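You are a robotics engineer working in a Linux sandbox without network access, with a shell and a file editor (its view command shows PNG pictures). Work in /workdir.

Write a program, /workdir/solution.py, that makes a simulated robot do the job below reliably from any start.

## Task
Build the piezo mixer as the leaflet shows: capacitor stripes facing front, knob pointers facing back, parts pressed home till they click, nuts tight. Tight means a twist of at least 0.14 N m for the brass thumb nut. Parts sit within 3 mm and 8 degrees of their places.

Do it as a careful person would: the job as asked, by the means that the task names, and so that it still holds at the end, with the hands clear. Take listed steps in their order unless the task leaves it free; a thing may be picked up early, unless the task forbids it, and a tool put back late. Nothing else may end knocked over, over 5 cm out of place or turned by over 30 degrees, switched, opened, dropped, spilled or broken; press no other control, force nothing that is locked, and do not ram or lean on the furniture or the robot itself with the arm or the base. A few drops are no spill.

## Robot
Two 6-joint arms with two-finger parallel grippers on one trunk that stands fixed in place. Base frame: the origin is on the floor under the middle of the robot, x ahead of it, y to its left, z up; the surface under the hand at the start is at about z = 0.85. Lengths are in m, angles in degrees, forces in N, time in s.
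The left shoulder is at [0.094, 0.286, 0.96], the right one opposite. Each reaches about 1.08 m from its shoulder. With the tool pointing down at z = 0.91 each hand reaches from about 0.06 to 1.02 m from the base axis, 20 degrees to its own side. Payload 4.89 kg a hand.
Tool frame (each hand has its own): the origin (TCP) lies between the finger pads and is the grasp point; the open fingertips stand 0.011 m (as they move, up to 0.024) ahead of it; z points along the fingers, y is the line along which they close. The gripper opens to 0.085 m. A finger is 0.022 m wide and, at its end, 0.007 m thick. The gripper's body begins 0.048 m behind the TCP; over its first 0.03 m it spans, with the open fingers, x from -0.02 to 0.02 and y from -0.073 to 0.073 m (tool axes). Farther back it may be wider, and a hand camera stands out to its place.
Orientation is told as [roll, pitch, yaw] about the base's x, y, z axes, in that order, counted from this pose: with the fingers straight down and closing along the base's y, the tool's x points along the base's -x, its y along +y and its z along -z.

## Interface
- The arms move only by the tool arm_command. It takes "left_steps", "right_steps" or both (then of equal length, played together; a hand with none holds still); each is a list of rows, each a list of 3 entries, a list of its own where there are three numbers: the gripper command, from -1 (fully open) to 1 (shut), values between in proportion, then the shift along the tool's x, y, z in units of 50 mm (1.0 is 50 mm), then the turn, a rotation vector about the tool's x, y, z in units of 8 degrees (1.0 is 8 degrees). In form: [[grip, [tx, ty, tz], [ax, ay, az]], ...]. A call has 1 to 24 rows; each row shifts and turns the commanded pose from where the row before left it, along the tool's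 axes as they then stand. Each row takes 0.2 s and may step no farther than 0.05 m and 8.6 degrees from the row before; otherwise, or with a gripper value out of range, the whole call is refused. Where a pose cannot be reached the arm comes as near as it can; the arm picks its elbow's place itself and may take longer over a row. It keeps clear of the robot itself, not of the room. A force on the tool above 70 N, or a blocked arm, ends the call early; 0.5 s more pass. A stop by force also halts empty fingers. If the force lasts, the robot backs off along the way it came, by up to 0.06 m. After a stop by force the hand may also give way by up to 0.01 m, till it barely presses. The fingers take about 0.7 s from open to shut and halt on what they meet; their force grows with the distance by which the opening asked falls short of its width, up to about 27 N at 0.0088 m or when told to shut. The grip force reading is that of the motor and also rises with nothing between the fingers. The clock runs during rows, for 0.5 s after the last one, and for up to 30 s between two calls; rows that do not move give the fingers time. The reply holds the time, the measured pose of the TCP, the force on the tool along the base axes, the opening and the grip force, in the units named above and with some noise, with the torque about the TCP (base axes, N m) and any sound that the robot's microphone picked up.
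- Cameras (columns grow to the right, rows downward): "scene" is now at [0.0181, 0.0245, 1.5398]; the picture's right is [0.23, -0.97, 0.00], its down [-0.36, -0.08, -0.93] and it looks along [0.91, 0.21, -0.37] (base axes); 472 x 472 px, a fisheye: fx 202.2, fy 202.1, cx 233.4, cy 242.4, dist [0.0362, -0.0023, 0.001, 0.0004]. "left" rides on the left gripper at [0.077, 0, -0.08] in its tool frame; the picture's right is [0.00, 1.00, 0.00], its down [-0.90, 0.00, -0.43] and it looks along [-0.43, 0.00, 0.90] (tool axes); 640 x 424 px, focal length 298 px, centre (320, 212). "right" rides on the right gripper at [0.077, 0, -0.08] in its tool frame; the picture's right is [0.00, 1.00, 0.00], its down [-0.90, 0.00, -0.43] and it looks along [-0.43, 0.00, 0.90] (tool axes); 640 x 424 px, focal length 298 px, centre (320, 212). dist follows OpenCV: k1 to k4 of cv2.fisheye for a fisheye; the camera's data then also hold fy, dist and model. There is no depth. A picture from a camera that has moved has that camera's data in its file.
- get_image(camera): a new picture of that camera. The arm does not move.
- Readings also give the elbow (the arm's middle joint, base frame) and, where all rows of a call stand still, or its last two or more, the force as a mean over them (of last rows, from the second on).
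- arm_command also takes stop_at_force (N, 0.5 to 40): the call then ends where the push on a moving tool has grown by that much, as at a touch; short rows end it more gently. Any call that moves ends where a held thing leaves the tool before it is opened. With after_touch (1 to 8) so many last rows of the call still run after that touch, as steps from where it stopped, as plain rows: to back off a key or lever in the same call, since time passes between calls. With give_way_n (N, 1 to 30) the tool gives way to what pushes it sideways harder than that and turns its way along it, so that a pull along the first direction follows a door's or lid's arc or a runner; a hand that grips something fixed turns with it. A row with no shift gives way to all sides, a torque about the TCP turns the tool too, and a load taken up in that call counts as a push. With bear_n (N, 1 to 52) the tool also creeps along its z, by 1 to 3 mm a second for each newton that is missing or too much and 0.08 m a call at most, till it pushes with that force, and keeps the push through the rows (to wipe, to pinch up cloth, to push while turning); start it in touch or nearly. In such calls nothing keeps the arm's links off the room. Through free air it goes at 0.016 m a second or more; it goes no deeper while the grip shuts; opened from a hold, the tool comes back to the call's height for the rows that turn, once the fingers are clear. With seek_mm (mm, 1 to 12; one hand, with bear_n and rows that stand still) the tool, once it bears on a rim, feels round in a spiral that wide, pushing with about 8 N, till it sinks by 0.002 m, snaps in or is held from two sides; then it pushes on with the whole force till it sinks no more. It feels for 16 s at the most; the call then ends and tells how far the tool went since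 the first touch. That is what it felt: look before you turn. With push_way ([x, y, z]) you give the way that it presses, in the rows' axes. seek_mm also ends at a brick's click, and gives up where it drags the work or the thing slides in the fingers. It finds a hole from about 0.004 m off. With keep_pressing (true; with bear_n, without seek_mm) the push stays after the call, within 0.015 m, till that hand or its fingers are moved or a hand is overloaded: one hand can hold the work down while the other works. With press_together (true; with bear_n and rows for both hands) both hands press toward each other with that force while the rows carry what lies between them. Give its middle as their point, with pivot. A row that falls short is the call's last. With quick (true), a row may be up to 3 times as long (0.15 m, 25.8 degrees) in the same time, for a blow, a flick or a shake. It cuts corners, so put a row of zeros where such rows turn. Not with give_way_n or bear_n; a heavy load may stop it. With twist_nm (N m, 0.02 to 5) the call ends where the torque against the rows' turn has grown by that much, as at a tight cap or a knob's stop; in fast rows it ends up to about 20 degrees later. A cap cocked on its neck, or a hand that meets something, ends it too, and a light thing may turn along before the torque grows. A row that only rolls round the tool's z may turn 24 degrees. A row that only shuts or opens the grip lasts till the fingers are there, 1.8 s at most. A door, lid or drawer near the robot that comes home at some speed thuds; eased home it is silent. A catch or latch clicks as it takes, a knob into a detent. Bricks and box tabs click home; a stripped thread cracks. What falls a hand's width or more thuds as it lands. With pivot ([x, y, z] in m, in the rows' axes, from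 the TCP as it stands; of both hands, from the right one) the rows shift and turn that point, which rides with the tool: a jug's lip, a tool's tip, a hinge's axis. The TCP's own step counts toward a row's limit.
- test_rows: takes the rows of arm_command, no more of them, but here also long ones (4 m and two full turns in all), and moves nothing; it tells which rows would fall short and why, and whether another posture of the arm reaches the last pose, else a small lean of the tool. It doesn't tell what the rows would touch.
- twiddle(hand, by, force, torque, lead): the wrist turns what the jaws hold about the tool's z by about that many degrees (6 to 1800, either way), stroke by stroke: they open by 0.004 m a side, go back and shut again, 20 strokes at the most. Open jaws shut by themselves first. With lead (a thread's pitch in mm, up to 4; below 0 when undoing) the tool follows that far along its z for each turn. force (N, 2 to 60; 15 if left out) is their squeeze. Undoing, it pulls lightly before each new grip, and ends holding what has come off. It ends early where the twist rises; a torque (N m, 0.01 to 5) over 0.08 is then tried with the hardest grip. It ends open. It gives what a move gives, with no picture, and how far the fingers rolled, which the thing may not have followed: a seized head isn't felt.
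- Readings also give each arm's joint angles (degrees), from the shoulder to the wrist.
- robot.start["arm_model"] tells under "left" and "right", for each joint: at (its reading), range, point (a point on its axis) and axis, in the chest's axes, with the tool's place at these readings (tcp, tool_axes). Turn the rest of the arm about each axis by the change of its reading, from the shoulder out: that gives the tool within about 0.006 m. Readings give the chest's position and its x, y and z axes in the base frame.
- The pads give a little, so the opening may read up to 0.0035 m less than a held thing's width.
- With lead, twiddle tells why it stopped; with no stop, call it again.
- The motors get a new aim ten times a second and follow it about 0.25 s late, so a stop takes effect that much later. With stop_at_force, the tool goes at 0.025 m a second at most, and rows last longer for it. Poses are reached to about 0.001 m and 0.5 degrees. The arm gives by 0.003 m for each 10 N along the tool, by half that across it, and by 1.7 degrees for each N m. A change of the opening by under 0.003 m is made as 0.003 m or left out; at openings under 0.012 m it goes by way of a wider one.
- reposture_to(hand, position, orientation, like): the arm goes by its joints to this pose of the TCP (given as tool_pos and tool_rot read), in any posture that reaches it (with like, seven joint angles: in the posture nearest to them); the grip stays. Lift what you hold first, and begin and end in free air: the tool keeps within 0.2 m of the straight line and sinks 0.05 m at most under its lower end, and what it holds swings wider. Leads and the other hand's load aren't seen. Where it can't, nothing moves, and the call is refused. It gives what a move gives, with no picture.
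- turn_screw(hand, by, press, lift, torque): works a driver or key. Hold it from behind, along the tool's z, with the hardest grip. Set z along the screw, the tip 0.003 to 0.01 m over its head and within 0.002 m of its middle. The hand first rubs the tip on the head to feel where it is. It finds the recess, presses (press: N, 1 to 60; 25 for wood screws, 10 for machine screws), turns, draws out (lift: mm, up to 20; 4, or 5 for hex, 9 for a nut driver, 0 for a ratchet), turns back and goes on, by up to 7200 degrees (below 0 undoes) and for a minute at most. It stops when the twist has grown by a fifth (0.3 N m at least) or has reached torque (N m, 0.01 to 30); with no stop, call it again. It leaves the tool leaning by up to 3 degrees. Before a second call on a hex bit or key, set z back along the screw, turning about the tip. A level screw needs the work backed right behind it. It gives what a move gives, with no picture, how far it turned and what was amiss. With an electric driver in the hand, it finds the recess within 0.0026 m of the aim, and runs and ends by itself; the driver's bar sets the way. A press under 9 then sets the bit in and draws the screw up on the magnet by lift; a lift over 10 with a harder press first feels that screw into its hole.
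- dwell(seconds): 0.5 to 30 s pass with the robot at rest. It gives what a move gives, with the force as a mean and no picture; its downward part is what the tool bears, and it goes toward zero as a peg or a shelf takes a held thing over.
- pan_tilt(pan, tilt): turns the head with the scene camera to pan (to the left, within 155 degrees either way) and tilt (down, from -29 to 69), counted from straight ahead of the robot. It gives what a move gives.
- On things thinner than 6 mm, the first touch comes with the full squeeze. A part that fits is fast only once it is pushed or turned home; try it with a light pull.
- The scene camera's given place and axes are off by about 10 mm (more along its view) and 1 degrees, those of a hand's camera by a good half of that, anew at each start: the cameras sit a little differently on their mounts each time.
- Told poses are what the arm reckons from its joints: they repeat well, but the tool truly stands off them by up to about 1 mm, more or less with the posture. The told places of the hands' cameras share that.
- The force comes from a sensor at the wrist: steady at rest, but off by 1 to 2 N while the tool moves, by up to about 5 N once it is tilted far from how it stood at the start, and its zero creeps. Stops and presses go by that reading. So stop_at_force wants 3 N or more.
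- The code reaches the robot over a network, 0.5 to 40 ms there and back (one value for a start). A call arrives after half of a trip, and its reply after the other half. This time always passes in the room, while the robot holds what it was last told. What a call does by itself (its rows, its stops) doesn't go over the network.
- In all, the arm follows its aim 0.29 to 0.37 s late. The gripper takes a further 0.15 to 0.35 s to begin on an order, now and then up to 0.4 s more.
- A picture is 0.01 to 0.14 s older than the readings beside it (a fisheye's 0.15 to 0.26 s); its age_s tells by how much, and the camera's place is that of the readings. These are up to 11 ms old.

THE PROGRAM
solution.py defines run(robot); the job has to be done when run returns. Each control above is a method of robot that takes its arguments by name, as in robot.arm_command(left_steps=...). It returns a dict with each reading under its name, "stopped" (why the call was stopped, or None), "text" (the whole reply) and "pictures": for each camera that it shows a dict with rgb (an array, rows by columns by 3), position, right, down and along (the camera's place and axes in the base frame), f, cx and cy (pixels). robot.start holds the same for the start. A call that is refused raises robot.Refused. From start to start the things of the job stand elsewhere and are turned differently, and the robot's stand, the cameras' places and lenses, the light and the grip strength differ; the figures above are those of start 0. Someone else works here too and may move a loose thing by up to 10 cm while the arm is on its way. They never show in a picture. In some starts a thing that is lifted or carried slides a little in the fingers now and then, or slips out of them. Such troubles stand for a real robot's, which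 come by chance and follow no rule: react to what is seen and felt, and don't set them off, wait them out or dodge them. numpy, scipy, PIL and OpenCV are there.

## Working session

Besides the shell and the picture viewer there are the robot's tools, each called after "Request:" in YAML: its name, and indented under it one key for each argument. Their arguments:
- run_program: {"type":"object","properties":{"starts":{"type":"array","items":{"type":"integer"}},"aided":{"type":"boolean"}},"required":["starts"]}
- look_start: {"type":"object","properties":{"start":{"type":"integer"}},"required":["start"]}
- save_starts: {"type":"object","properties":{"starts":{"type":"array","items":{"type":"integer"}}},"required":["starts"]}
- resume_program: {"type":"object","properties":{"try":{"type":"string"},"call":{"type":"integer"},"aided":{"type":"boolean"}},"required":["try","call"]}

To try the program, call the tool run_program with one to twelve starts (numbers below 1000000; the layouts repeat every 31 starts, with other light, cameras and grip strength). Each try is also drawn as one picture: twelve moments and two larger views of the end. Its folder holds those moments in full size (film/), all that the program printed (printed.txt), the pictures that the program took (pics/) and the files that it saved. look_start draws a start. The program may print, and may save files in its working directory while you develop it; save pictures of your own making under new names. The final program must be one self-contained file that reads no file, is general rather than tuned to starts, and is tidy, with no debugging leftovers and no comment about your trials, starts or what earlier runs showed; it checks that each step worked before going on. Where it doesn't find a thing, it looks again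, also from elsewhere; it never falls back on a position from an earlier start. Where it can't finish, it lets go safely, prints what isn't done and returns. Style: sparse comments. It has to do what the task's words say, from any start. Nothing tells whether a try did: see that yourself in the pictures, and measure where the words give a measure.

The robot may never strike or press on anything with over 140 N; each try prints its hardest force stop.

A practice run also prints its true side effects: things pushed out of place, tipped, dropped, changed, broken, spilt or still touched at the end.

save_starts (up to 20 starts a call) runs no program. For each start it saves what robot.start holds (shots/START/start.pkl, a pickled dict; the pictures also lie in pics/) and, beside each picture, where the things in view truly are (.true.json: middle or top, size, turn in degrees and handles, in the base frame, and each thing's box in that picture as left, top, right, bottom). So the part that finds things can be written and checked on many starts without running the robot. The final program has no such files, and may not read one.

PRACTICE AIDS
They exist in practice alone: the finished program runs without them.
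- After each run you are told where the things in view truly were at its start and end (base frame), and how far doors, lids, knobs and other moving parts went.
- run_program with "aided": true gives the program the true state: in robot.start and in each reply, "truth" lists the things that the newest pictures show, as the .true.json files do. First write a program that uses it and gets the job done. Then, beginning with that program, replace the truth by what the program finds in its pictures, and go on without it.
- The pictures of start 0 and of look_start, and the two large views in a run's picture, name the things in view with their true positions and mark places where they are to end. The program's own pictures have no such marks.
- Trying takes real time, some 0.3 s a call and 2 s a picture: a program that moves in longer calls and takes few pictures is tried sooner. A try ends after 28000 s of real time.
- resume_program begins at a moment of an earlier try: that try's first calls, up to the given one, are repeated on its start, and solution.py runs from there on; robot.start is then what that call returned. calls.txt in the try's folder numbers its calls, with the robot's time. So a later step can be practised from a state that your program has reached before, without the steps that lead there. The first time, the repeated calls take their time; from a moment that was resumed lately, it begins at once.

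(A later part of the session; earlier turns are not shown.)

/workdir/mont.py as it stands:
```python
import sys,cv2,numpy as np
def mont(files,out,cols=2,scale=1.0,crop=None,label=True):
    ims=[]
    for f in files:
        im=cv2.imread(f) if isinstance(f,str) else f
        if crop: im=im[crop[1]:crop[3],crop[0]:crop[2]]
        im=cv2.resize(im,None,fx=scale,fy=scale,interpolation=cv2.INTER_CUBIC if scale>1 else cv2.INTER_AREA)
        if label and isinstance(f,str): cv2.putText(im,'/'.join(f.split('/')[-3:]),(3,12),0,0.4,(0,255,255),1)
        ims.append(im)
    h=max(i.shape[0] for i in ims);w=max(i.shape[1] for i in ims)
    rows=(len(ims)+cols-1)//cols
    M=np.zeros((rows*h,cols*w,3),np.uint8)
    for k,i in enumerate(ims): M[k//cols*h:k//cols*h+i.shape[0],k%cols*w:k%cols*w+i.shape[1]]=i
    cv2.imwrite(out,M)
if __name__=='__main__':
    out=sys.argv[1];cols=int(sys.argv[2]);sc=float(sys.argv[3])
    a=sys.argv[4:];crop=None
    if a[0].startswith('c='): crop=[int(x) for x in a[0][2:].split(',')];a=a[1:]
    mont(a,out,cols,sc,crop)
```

View /workdir/tmp/a.png

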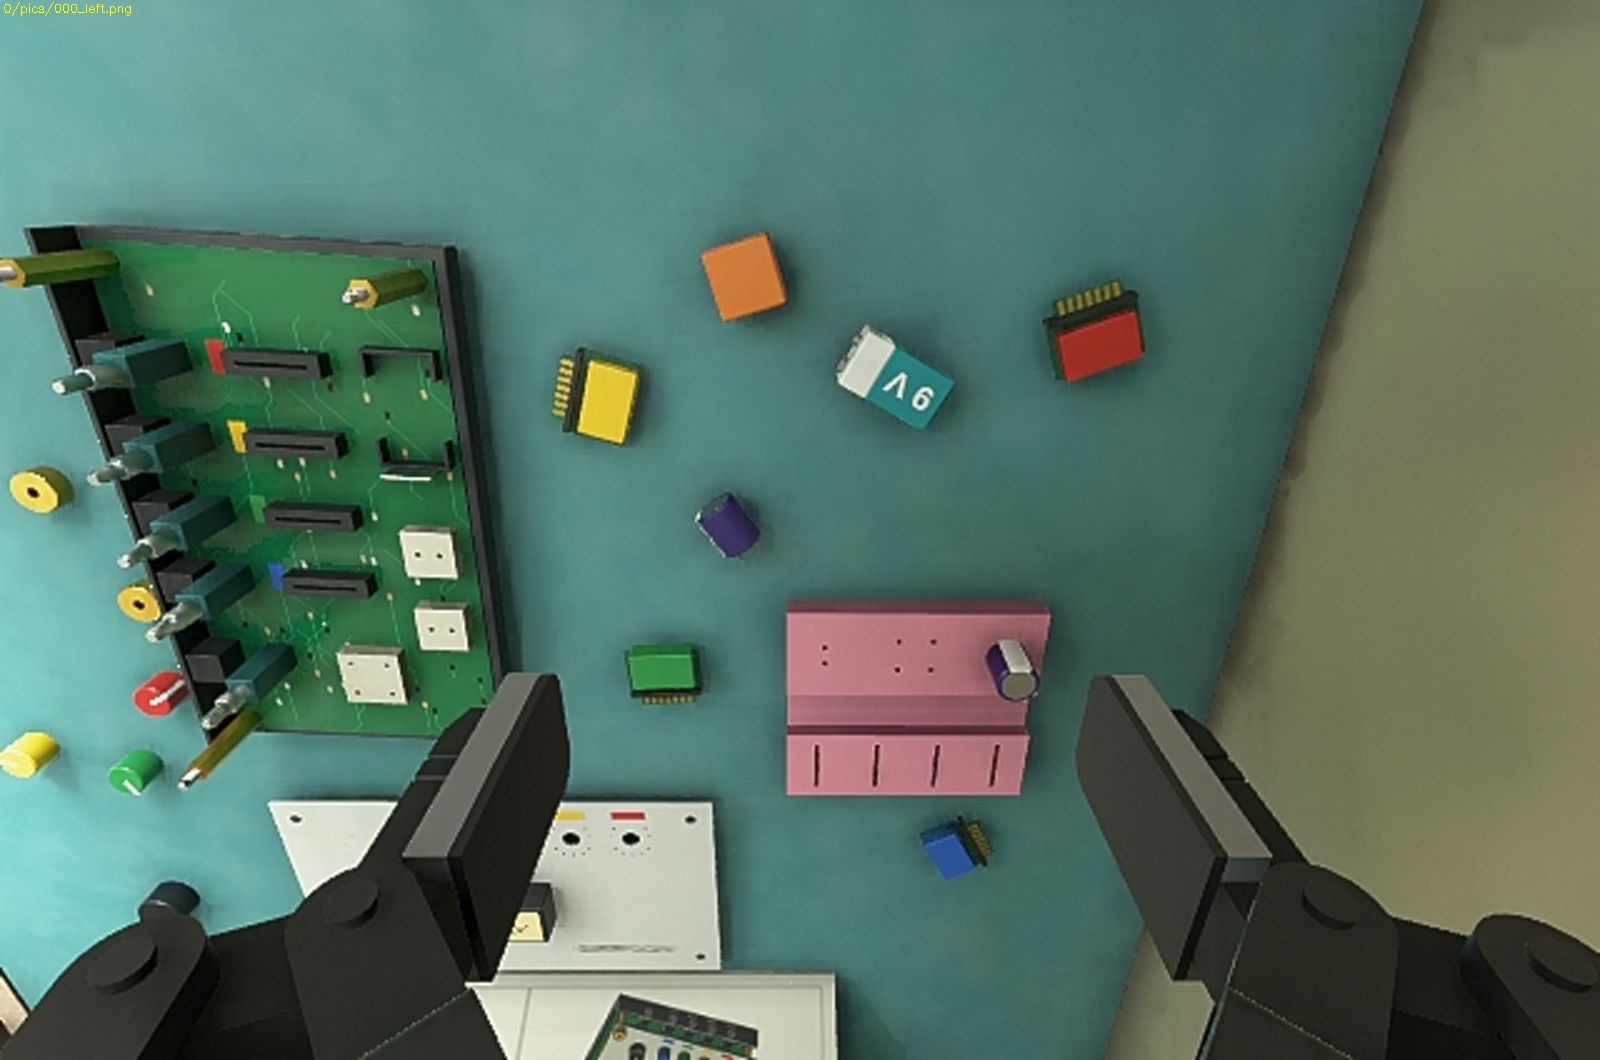

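View /workdir/tmp/b.png

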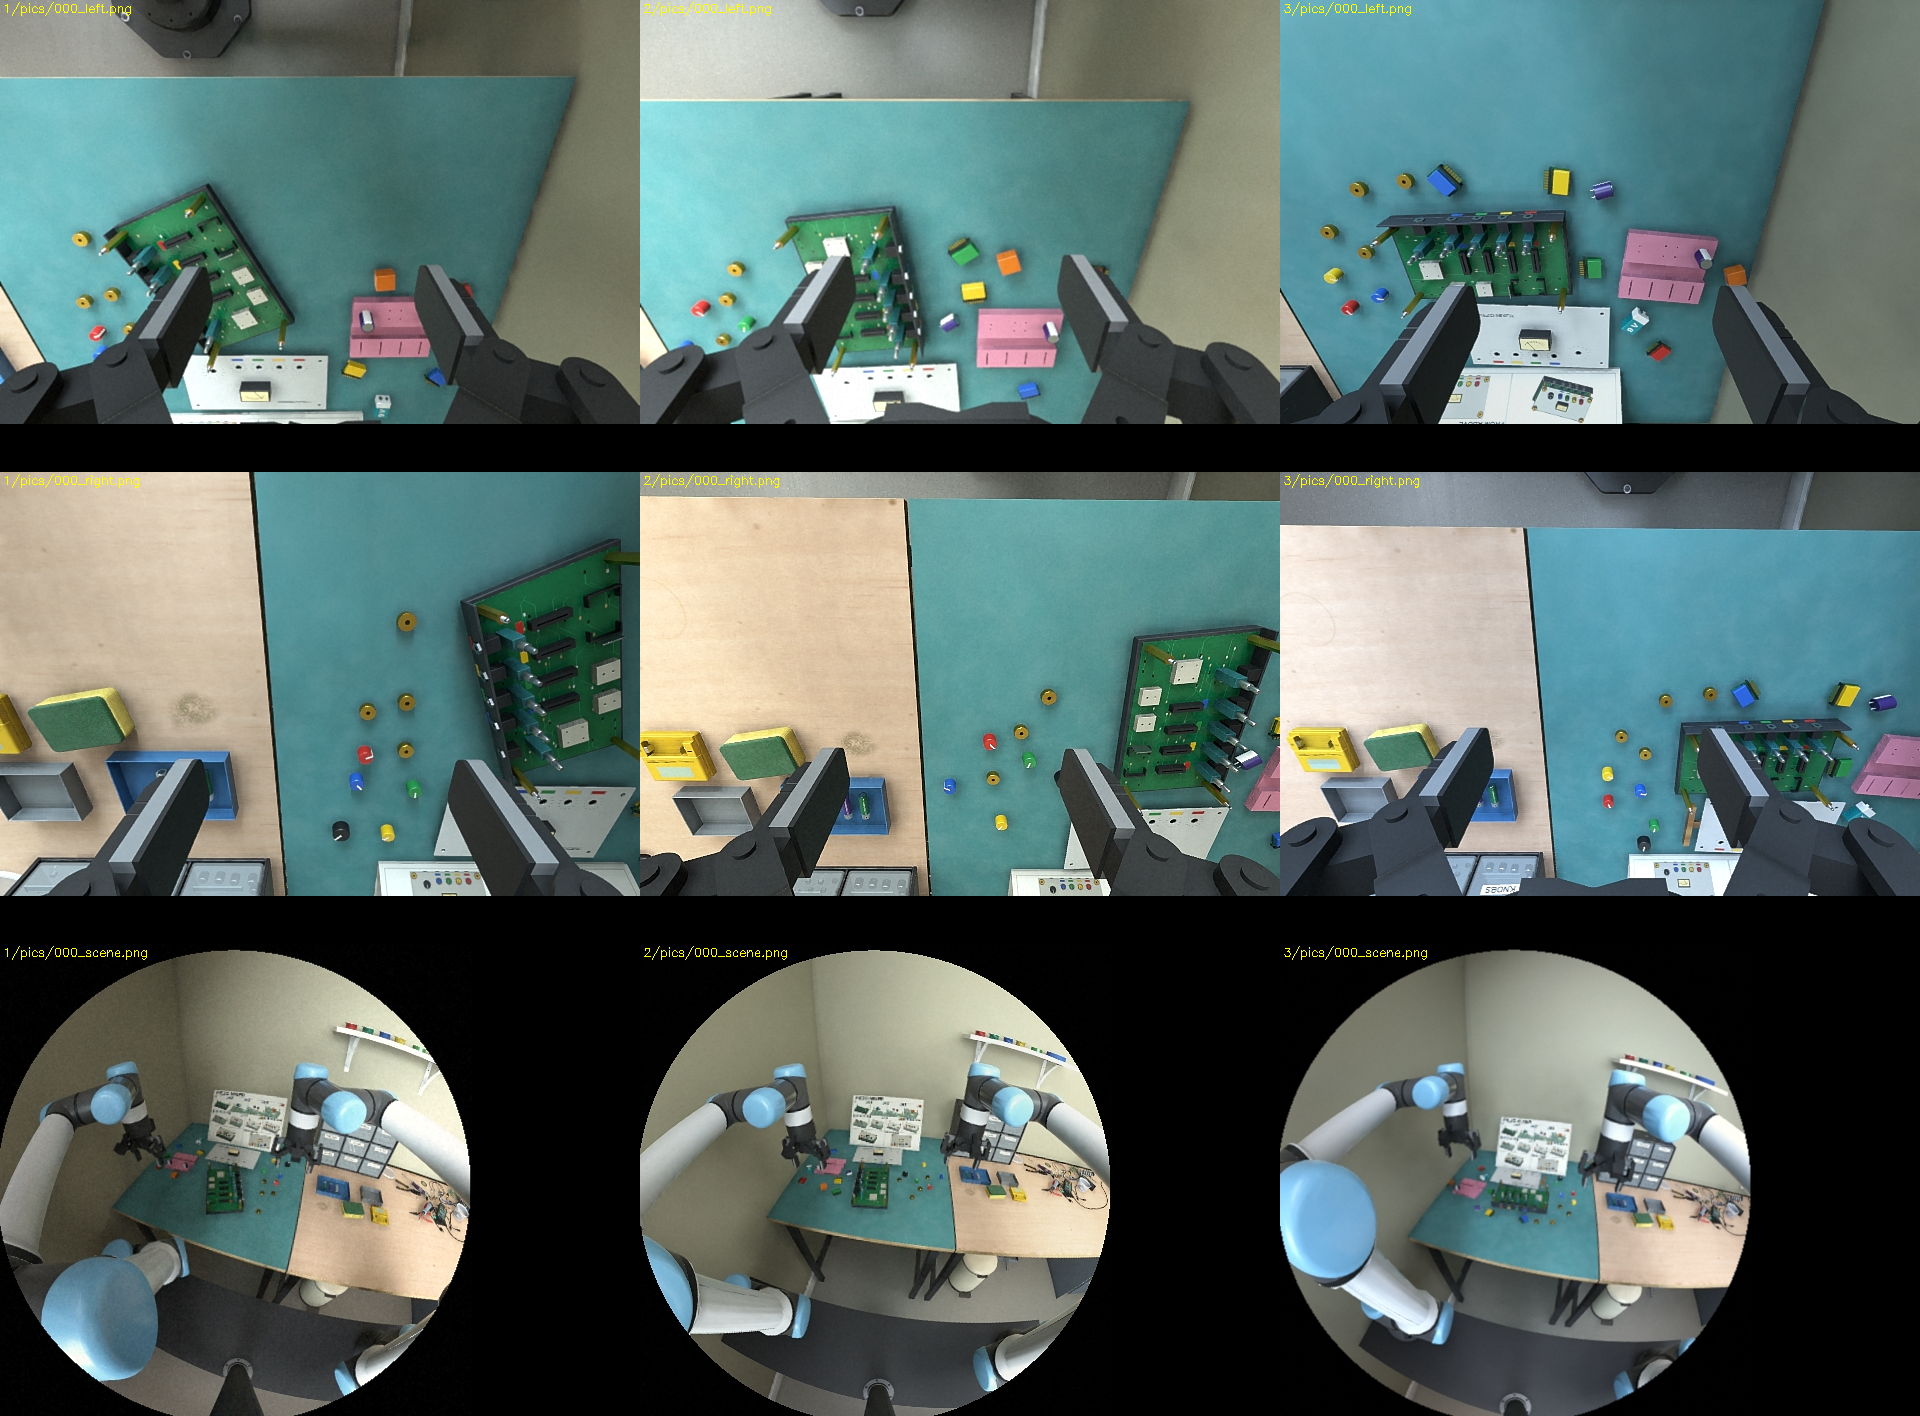

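View /workdir/tmp/c.png

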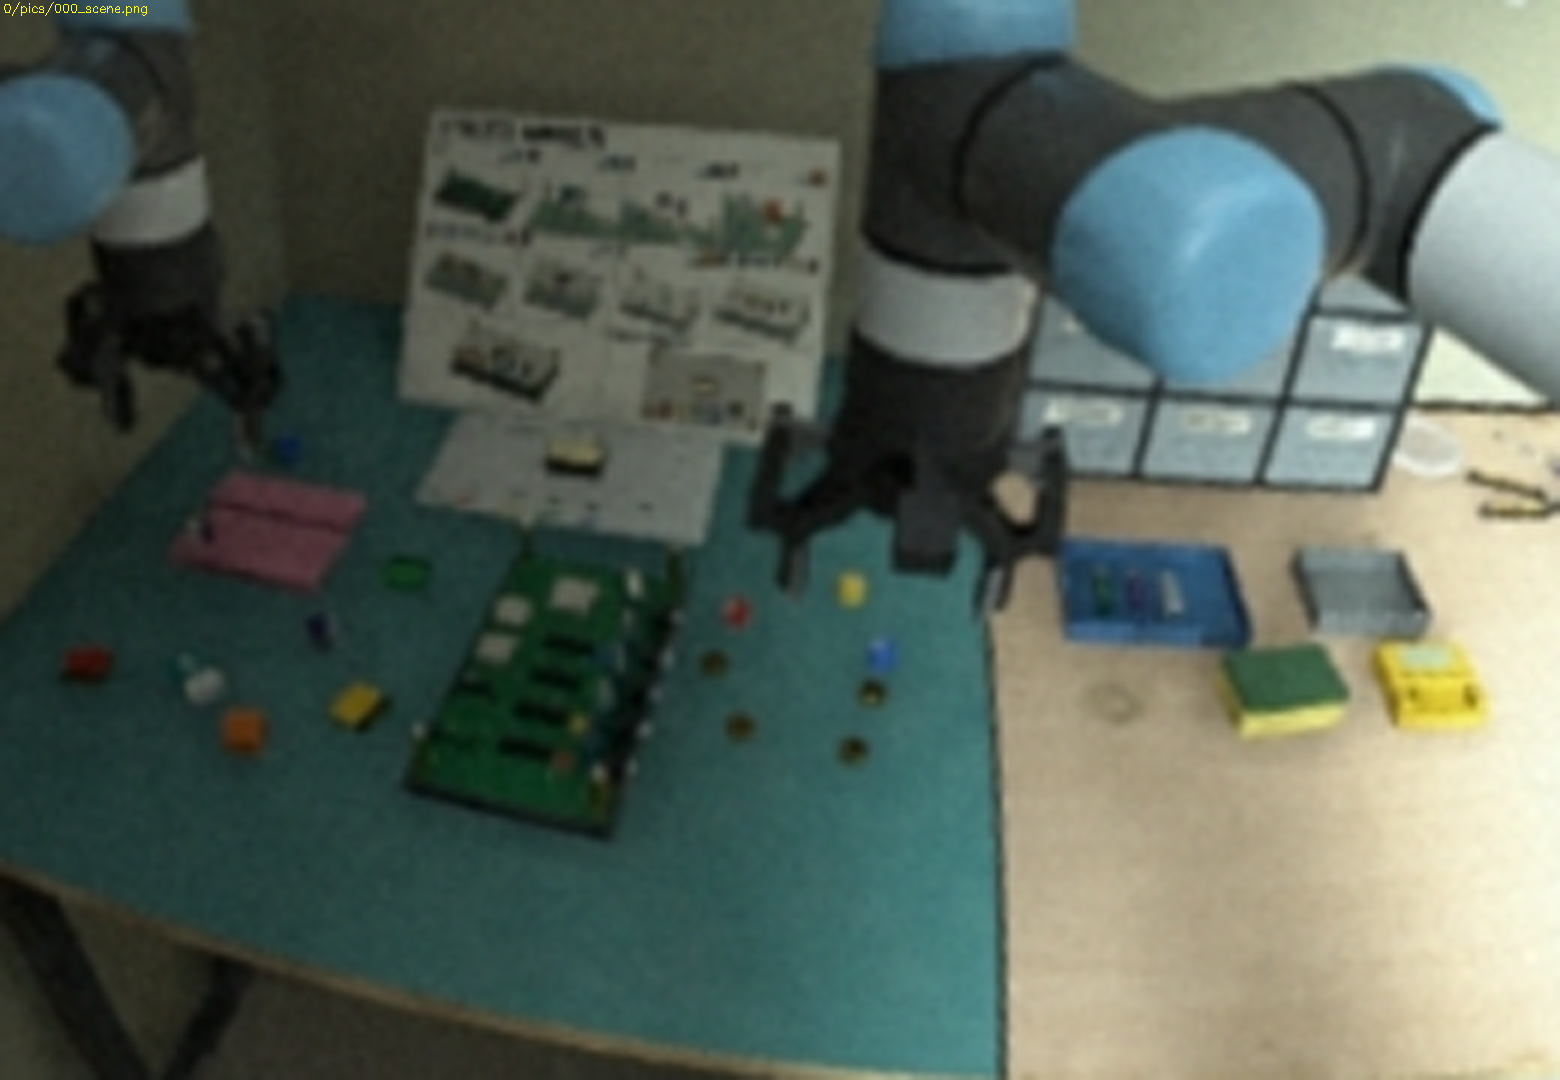

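```bash
cd /workdir; cat > truth.py <<'E'
import json,pickle
def truth(s):
    T={}
    for c in ['left','right','scene']:
        for t in json.load(open(f'/workdir/shots/{s}/pics/000_{c}.true.json'))['things']:
            T[(t['name'],tuple(t['centre']))]=t
    return list(T.values())
E
python3 - <<'E'
from truth import *
import collections
N=collections.defaultdict(list)
for s in range(31):
    for t in truth(s): N[t['name']].append((s,t))
for n,L in N.items():
    print(n,len(L),L[0][1]['size'])
    import numpy as np
    C=np.array([t['centre'] for s,t in L]);print('  ',C.min(0),C.max(0))
    if 'mixer' in n:
        for s,t in L: print('     ',s,t['centre'],t['yaw'],t['tilt'],t['foot_top_z'])
    else:
        print('   ',collections.Counter((t['tilt'],t['centre'][2]) for s,t in L))
        for s,t in L:
            if t['tilt'] not in (0,90) or ('card' in n and t['tilt']!=90) or (('knob' in n or 'nut' in n or 'module' in n or 'batt' in n) and t['tilt']!=0): print('     odd',s,t)
E
python3 mont.py tmp/a.png 4 0.78 shots/{4,5,6,7,8,9,10,11,12,13,14,15,16,17,18,19}/pics/000_left.png
python3 mont.py tmp/b.png 4 0.78 shots/{20,21,22,23,24,25,26,27,28,29,30}/pics/000_left.png
```

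```text
mixer chassis 31 [0.26, 0.15, 0.074]
   [0.43  0.15  0.887] [0.779 0.287 0.887]
      0 [0.643, 0.18, 0.887] -3.0 0 [0.85, 0.924]
      1 [0.545, 0.287, 0.887] 24.0 0 [0.85, 0.924]
      2 [0.691, 0.172, 0.887] -174.0 0 [0.85, 0.924]
      3 [0.727, 0.167, 0.887] -88.0 0 [0.85, 0.924]
      4 [0.634, 0.27, 0.887] -151.0 0 [0.85, 0.924]
      5 [0.604, 0.165, 0.887] -54.0 0 [0.85, 0.924]
      6 [0.516, 0.15, 0.887] -3.0 0 [0.85, 0.924]
      7 [0.641, 0.165, 0.887] 69.0 0 [0.85, 0.924]
      8 [0.72, 0.275, 0.887] -90.0 0 [0.85, 0.924]
      9 [0.712, 0.166, 0.887] -91.0 0 [0.85, 0.924]
      10 [0.703, 0.183, 0.887] -130.0 0 [0.85, 0.924]
      11 [0.43, 0.169, 0.887] -17.0 0 [0.85, 0.924]
      12 [0.77, 0.175, 0.887] -90.0 0 [0.85, 0.924]
      13 [0.639, 0.181, 0.887] 8.0 0 [0.85, 0.924]
      14 [0.77, 0.175, 0.887] -90.0 0 [0.85, 0.924]
      15 [0.657, 0.166, 0.887] -81.0 0 [0.85, 0.924]
      16 [0.665, 0.222, 0.887] 85.0 0 [0.85, 0.924]
      17 [0.626, 0.215, 0.887] 18.0 0 [0.85, 0.924]
      18 [0.727, 0.193, 0.887] -91.0 0 [0.85, 0.924]
      19 [0.57, 0.275, 0.887] -90.0 0 [0.85, 0.924]
      20 [0.663, 0.22, 0.887] -1.0 0 [0.85, 0.924]
      21 [0.779, 0.183, 0.887] -90.0 0 [0.85, 0.924]
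      22 [0.648, 0.181, 0.887] -114.0 0 [0.85, 0.924]
      23 [0.661, 0.198, 0.887] 180.0 0 [0.85, 0.924]
      24 [0.624, 0.165, 0.887] -94.0 0 [0.85, 0.924]
      25 [0.67, 0.287, 0.887] -169.0 0 [0.85, 0.924]
      26 [0.617, 0.232, 0.887] -76.0 0 [0.85, 0.924]
      27 [0.46, 0.186, 0.887] -103.0 0 [0.85, 0.924]
      28 [0.761, 0.174, 0.887] -88.0 0 [0.85, 0.924]
      29 [0.663, 0.164, 0.887] 153.0 0 [0.85, 0.924]
      30 [0.537, 0.163, 0.887] -80.0 0 [0.85, 0.924]
mixer panel 31 [0.26, 0.15, 0.021]
   [0.737 0.146 0.871] [0.948 0.331 0.872]
      0 [0.899, 0.227, 0.872] -90.0 0 [0.862, 0.883]
      1 [0.787, 0.331, 0.872] -91.0 0 [0.862, 0.883]
      2 [0.941, 0.188, 0.872] -87.0 0 [0.862, 0.883]
      3 [0.899, 0.232, 0.871] 90.0 2 [0.856, 0.887]
      4 [0.891, 0.269, 0.872] -87.0 0 [0.862, 0.883]
      5 [0.845, 0.162, 0.872] -90.0 0 [0.862, 0.883]
      6 [0.748, 0.175, 0.872] -90.0 0 [0.862, 0.883]
      7 [0.893, 0.162, 0.872] -91.0 0 [0.862, 0.883]
      8 [0.898, 0.275, 0.872] -90.0 0 [0.862, 0.883]
      9 [0.898, 0.175, 0.872] -90.0 0 [0.862, 0.883]
      10 [0.945, 0.153, 0.872] -92.0 0 [0.862, 0.883]
      11 [0.737, 0.146, 0.872] -91.0 0 [0.862, 0.883]
      12 [0.944, 0.194, 0.872] -90.0 0 [0.862, 0.883]
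      13 [0.894, 0.208, 0.872] -92.0 0 [0.862, 0.883]
      14 [0.94, 0.161, 0.872] -91.0 0 [0.862, 0.883]
      15 [0.858, 0.182, 0.872] -92.0 0 [0.862, 0.883]
      16 [0.898, 0.225, 0.872] -90.0 0 [0.862, 0.883]
      17 [0.872, 0.157, 0.872] -89.0 0 [0.862, 0.883]
      18 [0.898, 0.175, 0.872] -90.0 0 [0.862, 0.883]
      19 [0.745, 0.274, 0.872] -92.0 0 [0.862, 0.883]
      20 [0.895, 0.269, 0.872] -90.0 0 [0.862, 0.883]
      21 [0.948, 0.175, 0.872] -90.0 0 [0.862, 0.883]
      22 [0.879, 0.166, 0.872] -96.0 0 [0.862, 0.883]
      23 [0.909, 0.264, 0.872] 95.0 0 [0.862, 0.883]
      24 [0.898, 0.175, 0.872] -90.0 0 [0.862, 0.883]
      25 [0.923, 0.269, 0.872] -99.0 0 [0.862, 0.883]
      26 [0.888, 0.215, 0.872] -85.0 0 [0.862, 0.883]
      27 [0.748, 0.175, 0.872] -90.0 0 [0.862, 0.883]
      28 [0.948, 0.175, 0.872] -90.0 0 [0.862, 0.883]
      29 [0.943, 0.184, 0.872] -88.0 0 [0.862, 0.883]
      30 [0.747, 0.155, 0.872] -93.0 0 [0.862, 0.883]
block battery 30 [0.048, 0.026, 0.017]
   [0.451 0.341 0.859] [1.037 0.586 0.859]
    Counter({(0, 0.859): 30})
purple capacitor 60 [0.022, 0.022, 0.032]
   [0.462 0.303 0.861] [0.824 0.568 0.873]
    Counter({(0, 0.873): 53, (90, 0.861): 7})
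orange output module 30 [0.028, 0.028, 0.024]
   [0.397 0.219 0.862] [1.001 0.638 0.868]
    Counter({(0, 0.862): 29, (7, 0.868): 1})
     odd 11 {'name': 'orange output module', 'centre': [0.613, 0.437, 0.868], 'size': [0.028, 0.028, 0.024], 'yaw': -175.0, 'tilt': 7, 'foot_top_z': [0.854, 0.881], 'box': [167, 210, 176, 216]}
red channel card 30 [0.012, 0.04, 0.036]
   [0.437 0.23  0.856] [0.999 0.67  0.856]
    Counter({(90, 0.856): 30})
yellow channel card 30 [0.012, 0.04, 0.036]
   [0.543 0.185 0.856] [0.92  0.63  0.871]
    Counter({(90, 0.856): 26, (39, 0.871): 1, (77, 0.868): 1, (106, 0.861): 1, (107, 0.866): 1})
     odd 7 {'name': 'yellow channel card', 'centre': [0.768, 0.455, 0.871], 'size': [0.012, 0.04, 0.036], 'yaw': 173.0, 'tilt': 39, 'foot_top_z': [0.853, 0.888]}
     odd 9 {'name': 'yellow channel card', 'centre': [0.742, 0.437, 0.868], 'size': [0.012, 0.04, 0.036], 'yaw': 3.0, 'tilt': 77, 'foot_top_z': [0.853, 0.883]}
     odd 12 {'name': 'yellow channel card', 'centre': [0.785, 0.354, 0.861], 'size': [0.012, 0.04, 0.036], 'yaw': -93.0, 'tilt': 106, 'foot_top_z': [0.85, 0.872]}
     odd 30 {'name': 'yellow channel card', 'centre': [0.615, 0.469, 0.866], 'size': [0.012, 0.04, 0.036], 'yaw': -6.0, 'tilt': 107, 'foot_top_z': [0.855, 0.877], 'box': [182, 228, 192, 235]}
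green channel card 29 [0.012, 0.04, 0.036]
   [0.568 0.172 0.856] [0.992 0.556 0.856]
    Counter({(90, 0.856): 29})
blue channel card 31 [0.012, 0.04, 0.036]
   [0.498 0.131 0.856] [1.026 0.667 0.856]
    Counter({(90, 0.856): 31})
brass thumb nut 122 [0.021, 0.02, 0.01]
   [ 0.43  -0.109  0.855] [0.817 0.167 0.855]
    Counter({(0, 0.855): 122})
red level knob 30 [0.02, 0.019, 0.016]
   [ 0.6   -0.127  0.858] [0.955 0.112 0.858]
    Counter({(0, 0.858): 30})
yellow level knob 31 [0.02, 0.019, 0.016]
   [ 0.608 -0.09   0.858] [0.969 0.122 0.858]
    Counter({(0, 0.858): 31})
green level knob 8 [0.02, 0.019, 0.016]
   [ 0.609 -0.03   0.858] [0.875 0.151 0.858]
    Counter({(0, 0.858): 8})
blue level knob 3 [0.02, 0.019, 0.016]
   [ 0.708 -0.154  0.858] [0.821 0.067 0.858]
    Counter({(0, 0.858): 3})
```

View /workdir/tmp/a.png

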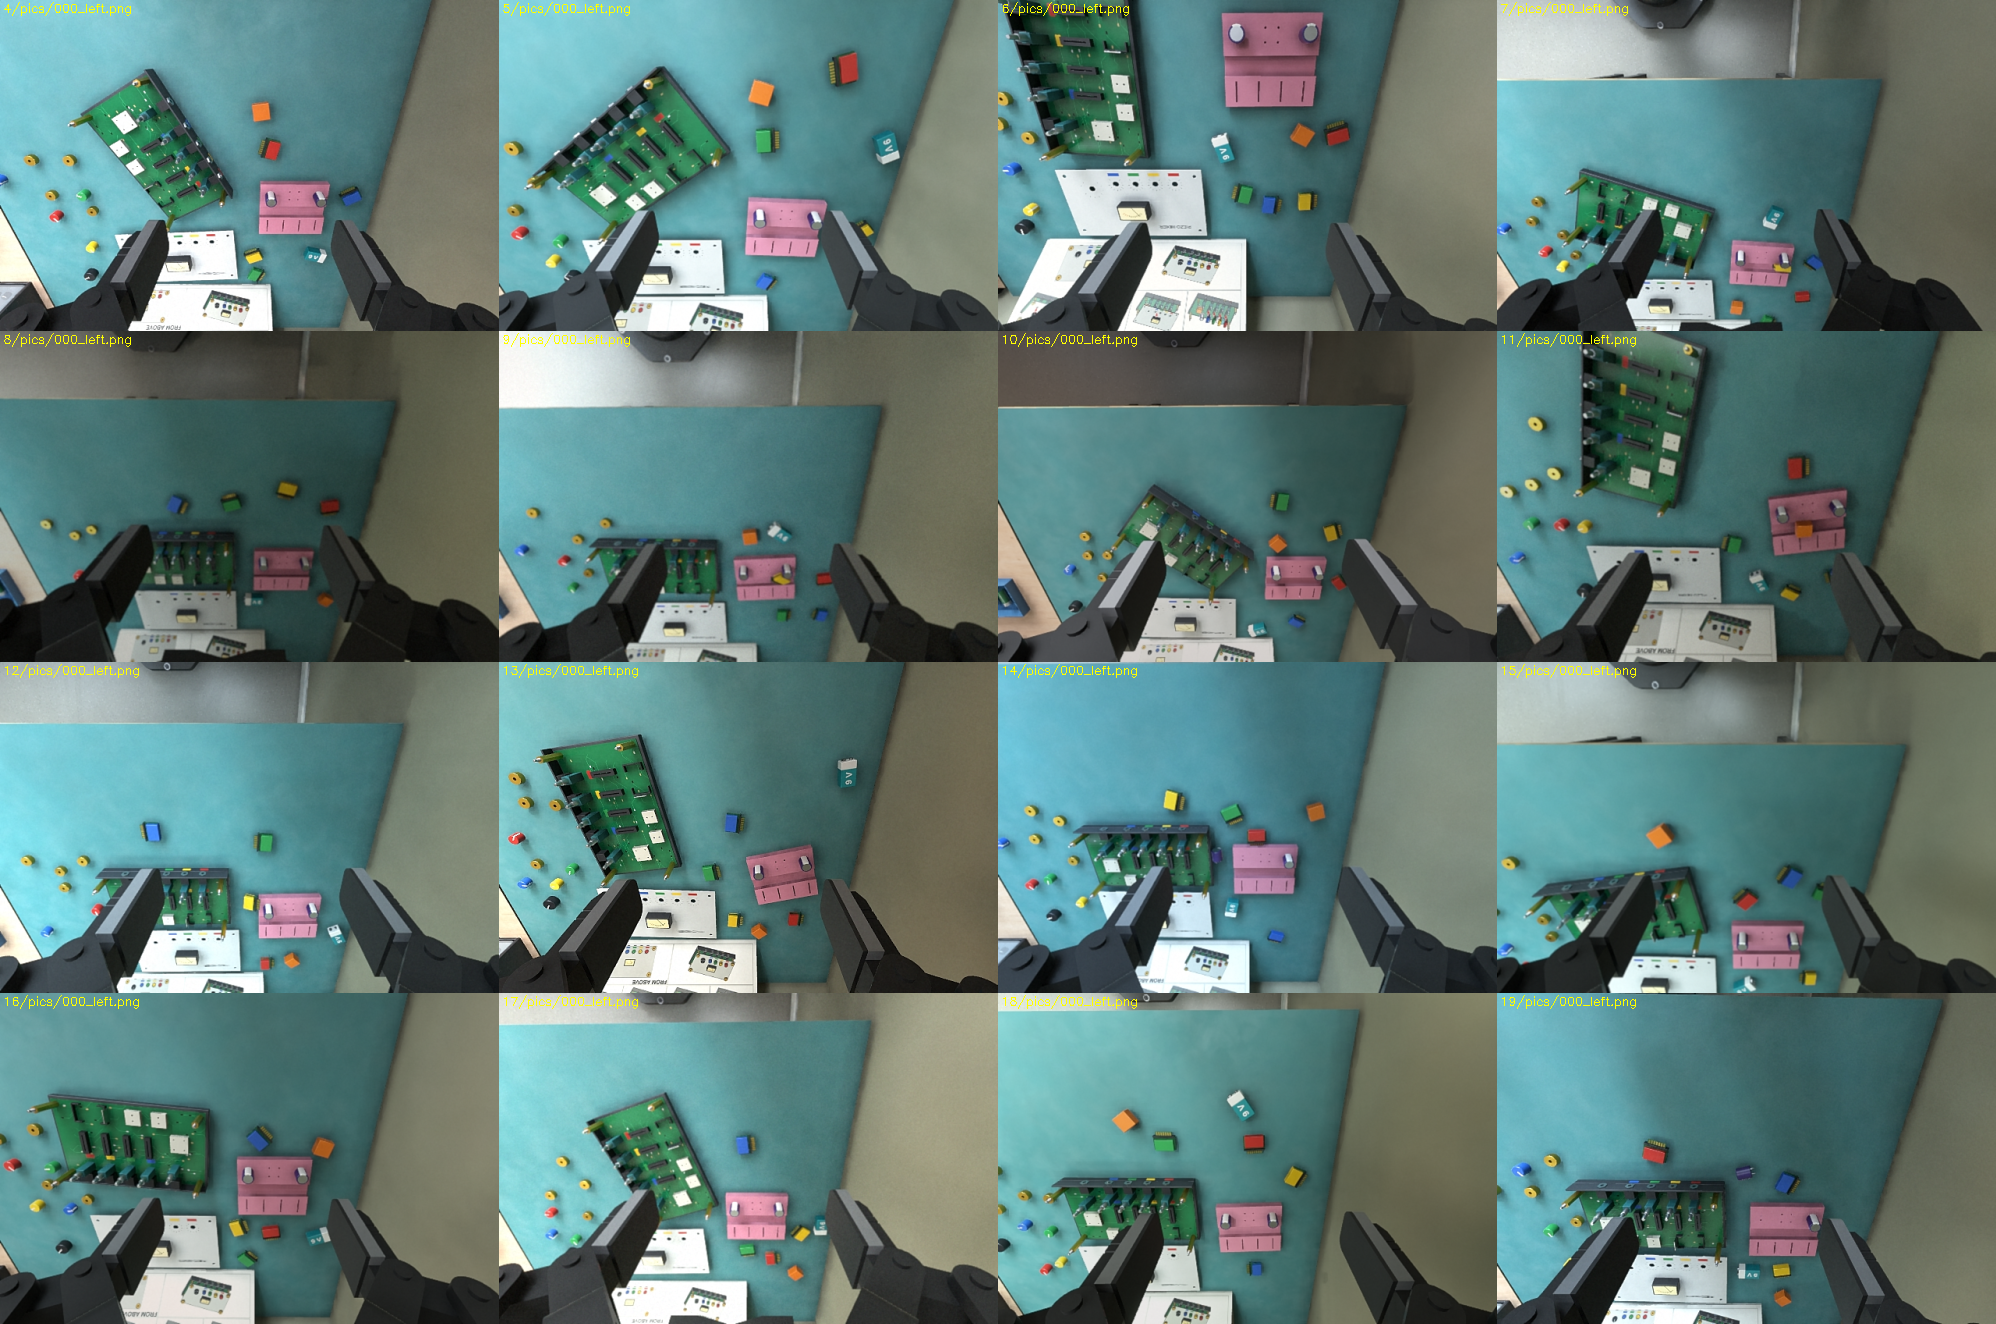

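View /workdir/tmp/b.png

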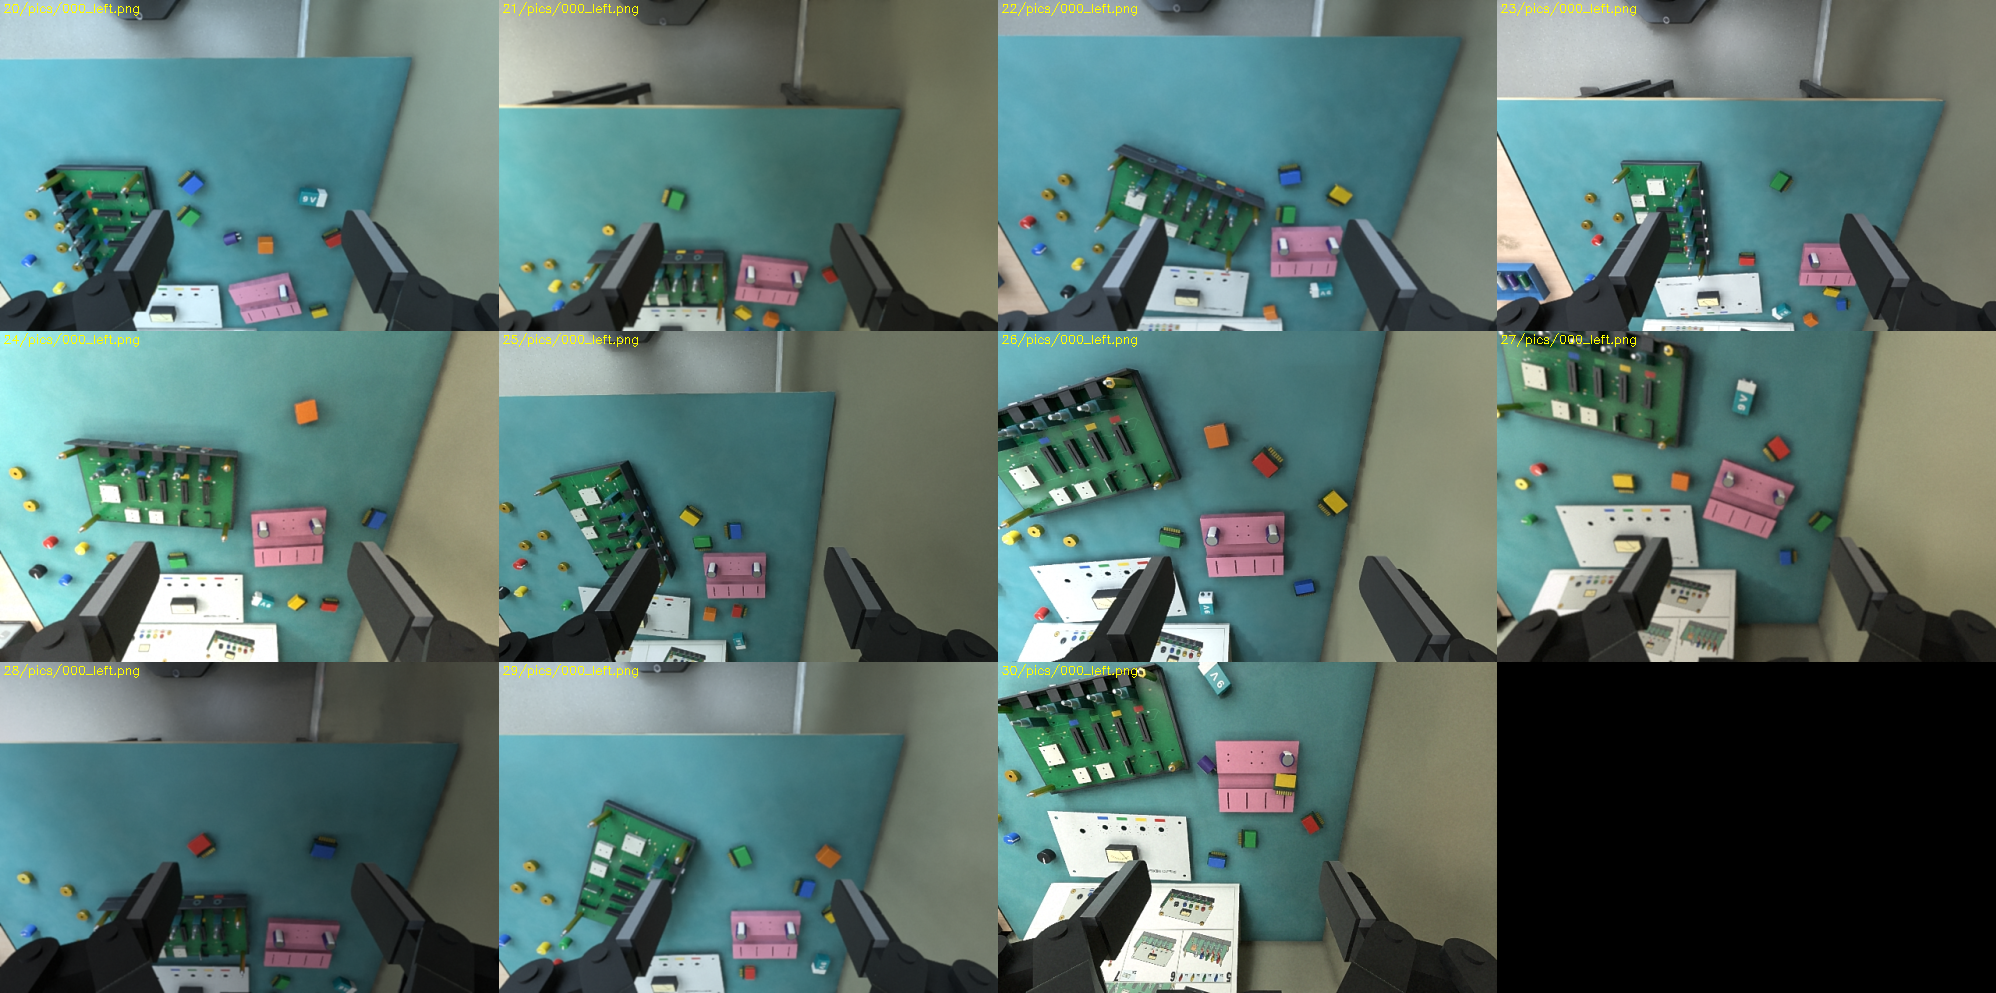

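```bash
cd /workdir; mkdir -p exp; cat > exp/base.py <<'E'
import math, pickle, time
import numpy as np, cv2
from scipy.spatial.transform import Rotation as Rot
R0=np.diag([-1.,1,-1])
def rpy(r,p,y): return Rot.from_euler('xyz',[r,p,y],degrees=True).as_matrix()@R0
class H:
    def __init__(s,robot,side):
        s.r=robot;s.side=side;s.g=-1.;s.take(robot.start);s.p,s.R=s.mp.copy(),s.mR.copy()
        s.g=1-2*min(s.w,0.085)/0.085
    def take(s,d):
        s.d=d;s.mp=np.array(d[s.side+'_tool_pos']);s.mR=rpy(*d[s.side+'_tool_rot']);s.w=d[s.side+'_gripper_width'];s.F=np.array(d[s.side+'_force'])
    def rows(s,p,R,g=None,v=0.04,w=8.0):
        g=s.g if g is None else g
        rv=Rot.from_matrix(s.R.T@R).as_rotvec(degrees=True)
        n=max(1,math.ceil(np.linalg.norm(p-s.p)/v-1e-9),math.ceil(np.linalg.norm(rv)/w-1e-9))
        out=[];Rc=s.R;dR=Rot.from_rotvec(rv/n,degrees=True).as_matrix()
        for i in range(n):
            out.append([float(g),(Rc.T@(p-s.p)/n/0.05).tolist(),(rv/n/8).tolist()]);Rc=Rc@dR
        return out
    def go(s,p=None,R=None,g=None,v=0.04,w=8.0,wait=0,**k):
        p=s.p if p is None else np.array(p,float);R=s.R if R is None else R
        rows=s.rows(p,R,g,v,w);s.g=rows[0][0]
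        rows+=[[s.g,[0,0,0],[0,0,0]]]*wait
        for i in range(0,len(rows),24):
            d=s.r.arm_command(**{s.side+'_steps':rows[i:i+24]},**k);s.take(d)
            if d['stopped']: break
        s.p,s.R=p,R
        e=(s.mp-p)*1000;er=Rot.from_matrix(s.mR@R.T).as_rotvec(degrees=True)
        print('go',s.side,p.round(4),'err',e.round(1),er.round(1),'w',s.w,'F',s.F,'t',d['time'],d['stopped'],list(d['pictures']),d[s.side+'_joint angles'])
        if d['stopped'] or k: print(d['text']); s.p,s.R=s.mp.copy(),s.mR.copy()
        return d
    def pic(s,name=None):
        d=s.r.get_image(camera=s.side);s.take(d) if s.side+'_tool_pos' in d else None
        LOG.append((name,s.side,d));return d
    def camgo(s,c,R,**k):
        return s.go(np.array(c)-R@np.array([.077,0,-.08]),R,**k)
LOG=[]
def save(): pickle.dump(LOG,open('log.pkl','wb'))
E
cat > exp/e1.py <<'E'
def run(robot):
    L=H(robot,'left');R=H(robot,'right')
    print([a for a in dir(robot) if not a.startswith('_')])
    R.go([0.45,-0.25,1.2])
    L.go([0.6,0.25,1.15],g=-1)
    t=time.time();d=L.pic();print(time.time()-t,d.keys(),d['text'])
    L.go([0.8,0.25,1.13],rpy(0,-30,0));L.pic()
    for y in (0.32,0.22,0.12):
        L.go([0.90,y,1.10],rpy(0,-40,0));L.pic()
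    for y in (0.12,0.22,0.32):
        L.go([0.88,y,1.0],rpy(0,-35,0));L.pic()
    print(robot.test_rows(left_steps=[[-1,[0,0,-1],[0,0,0]],[-1,[0,0,20],[0,0,0]]]))
    L.go([0.6,0.25,1.15],rpy(0,0,0))
    save()
E
cat exp/base.py exp/e1.py > solution.py
```

```text
(no output)
```

Request:
run_program:
  starts: [0]
  aided: true

```text
start 0: the program ran to its end; ended at 16 s after 19 calls; force stops 0; side effects: none; picture: runs/003_start0/film.png
truly, at the start (base frame, m): mixer chassis middle [0.643, 0.18, 0.887], turned -3.0 degrees; mixer panel middle [0.899, 0.227, 0.872], turned -90.0 degrees; block battery middle [0.571, 0.449, 0.859], turned -119.0 degrees; purple capacitor middle [0.719, 0.518, 0.873], turned -90.0 degrees; purple capacitor middle [0.647, 0.375, 0.861], turned 18.0 degrees; orange output module middle [0.528, 0.385, 0.862], turned -73.0 degrees; red channel card middle [0.55, 0.538, 0.856], turned -160.0 degrees; yellow channel card middle [0.582, 0.313, 0.856], turned -106.0 degrees; green channel card middle [0.739, 0.335, 0.856], turned 3.0 degrees; blue channel card middle [0.868, 0.509, 0.856], turned 119.0 degrees; brass thumb nut middle [0.63, 0.041, 0.855], turned 75.0 degrees; brass thumb nut middle [0.62, -0.042, 0.855], turned -121.0 degrees; brass thumb nut middle [0.692, 0.069, 0.855], turned -129.0 degrees; brass thumb nut middle [0.68, -0.054, 0.855], turned -77.0 degrees; red level knob middle [0.75, 0.059, 0.858], turned 28.0 degrees; yellow level knob middle [0.793, -0.032, 0.858], turned 167.0 degrees
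truly, at the end (base frame, m): mixer chassis middle [0.643, 0.18, 0.887], turned -3.0 degrees; mixer panel middle [0.899, 0.227, 0.872], turned -90.0 degrees; block battery middle [0.571, 0.449, 0.859], turned -119.0 degrees; orange output module middle [0.528, 0.385, 0.862], turned -73.0 degrees; red channel card middle [0.55, 0.538, 0.856], turned -160.0 degrees; yellow channel card middle [0.582, 0.313, 0.856], turned -106.0 degrees; green channel card middle [0.739, 0.335, 0.856], turned 3.0 degrees; blue channel card middle [0.868, 0.509, 0.856], turned 119.0 degrees; brass thumb nut middle [0.63, 0.041, 0.855], turned 75.0 degrees; brass thumb nut middle [0.62, -0.042, 0.855], turned -121.0 degrees; brass thumb nut middle [0.692, 0.069, 0.855], turned -129.0 degrees; brass thumb nut middle [0.68, -0.054, 0.855], turned -77.0 degrees; red level knob middle [0.75, 0.059, 0.858], turned 28.0 degrees; yellow level knob middle [0.793, -0.032, 0.858], turned 167.0 degrees; blue level knob middle [0.721, -0.06, 0.858], turned -20.0 degrees; large black knob middle [0.919, 0.002, 0.858], turned -126.0 degrees
ame': 'mixer chassis', 'centre': [0.643, 0.18, 0.887], 'size': [0.26, 0.15, 0.074], 'yaw': -3.0, 'tilt': 0, 'foot_top_z': [0.85, 0.924]}, {'name': 'mixer panel', 'centre': [0.899, 0.227, 0.872], 'size': [0.26, 0.15, 0.021], 'yaw': -90.0, 'tilt': 0, 'foot_top_z': [0.862, 0.883]}, {'name': 'block battery', 'centre': [0.571, 0.449, 0.859], 'size': [0.048, 0.026, 0.017], 'yaw': -119.0, 'tilt': 0, 'foot_top_z': [0.85, 0.867]}, {'name': 'purple capacitor', 'centre': [0.647, 0.375, 0.861], 'size': [0.022, 0.022, 0.032], 'yaw': 18.0, 'tilt': 90, 'foot_top_z': [0.85, 0.872]}, {'name': 'orange output module', 'centre': [0.528, 0.385, 0.862], 'size': [0.028, 0.028, 0.024], 'yaw':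 -73.0, 'tilt': 0, 'foot_top_z': [0.85, 0.873]}, {'name': 'red channel card', 'centre': [0.55, 0.538, 0.856], 'size': [0.012, 0.04, 0.036], 'yaw': -160.0, 'tilt': 90, 'foot_top_z': [0.85, 0.862]}, {'name': 'yellow channel card', 'centre': [0.582, 0.313, 0.856], 'size': [0.012, 0.04, 0.036], 'yaw': -106.0, 'tilt': 90, 'foot_top_z': [0.85, 0.862]}, {'name': 'green channel card', 'centre': [0.739, 0.335, 0.856], 'size': [0.012, 0.04, 0.036], 'yaw': 3.0, 'tilt': 90, 'foot_top_z': [0.85, 0.862]}, {'name': 'blue channel card', 'centre': [0.868, 0.509, 0.856], 'size': [0.012, 0.04, 0.036], 'yaw': 119.0, 'tilt': 90, 'foot_top_z': [0.85, 0.862]}, {'name': 'brass thumb nut', 'centre': [0.63, 0.041, 0.855], 'size': [0.021, 0.02, 0.01], 'yaw': 75.0, 'tilt': 0, 'foot_top_z': [0.85, 0.86]}, {'name': 'brass thumb nut', 'centre': [0.62, -0.042, 0.855], 'size': [0.021, 0.02, 0.01], 'yaw': -121.0, 'tilt': 0, 'foot_top_z': [0.85, 0.86]}, {'name': 'brass thumb nut', 'centre': [0.692, 0.069, 0.855], 'size': [0.021, 0.02, 0.01], 'yaw': -129.0, 'tilt': 0, 'foot_top_z': [0.85, 0.86]}, {'name': 'brass thumb nut', 'centre': [0.68, -0.054, 0.855], 'size': [0.021, 0.02, 0.01], 'yaw': -77.0, 'tilt': 0, 'foot_top_z': [0.85, 0.86]}, {'name': 'red level knob', 'centre': [0.75, 0.059, 0.858], 'size': [0.02, 0.019, 0.016], 'yaw': 28.0, 'tilt': 0, 'foot_top_z': [0.85, 0.866]}, {'name': 'yellow level knob', 'centre': [0.793, -0.032, 0.858], 'size': [0.02, 0.019, 0.016], 'yaw': 167.0, 'tilt': 0, 'foot_top_z': [0.85, 0.866]}, {'name': 'green level knob', 'centre': [0.805, 0.023, 0.858], 'size': [0.02, 0.019, 0.016], 'yaw': -68.0, 'tilt': 0, 'foot_top_z': [0.85, 0.866]}], 'pictures': {}}
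go left [0.6  0.25 1.15] err [-0.5  0.2 -0.6] [ 0.2 -0.3  0.1] w 0.0852 F [ 0.5  0.8 -0.1] t 16.4 None [] [3.9, 7.7, 0.0, 80.9, 88.9, 90.2, 3.9]
```

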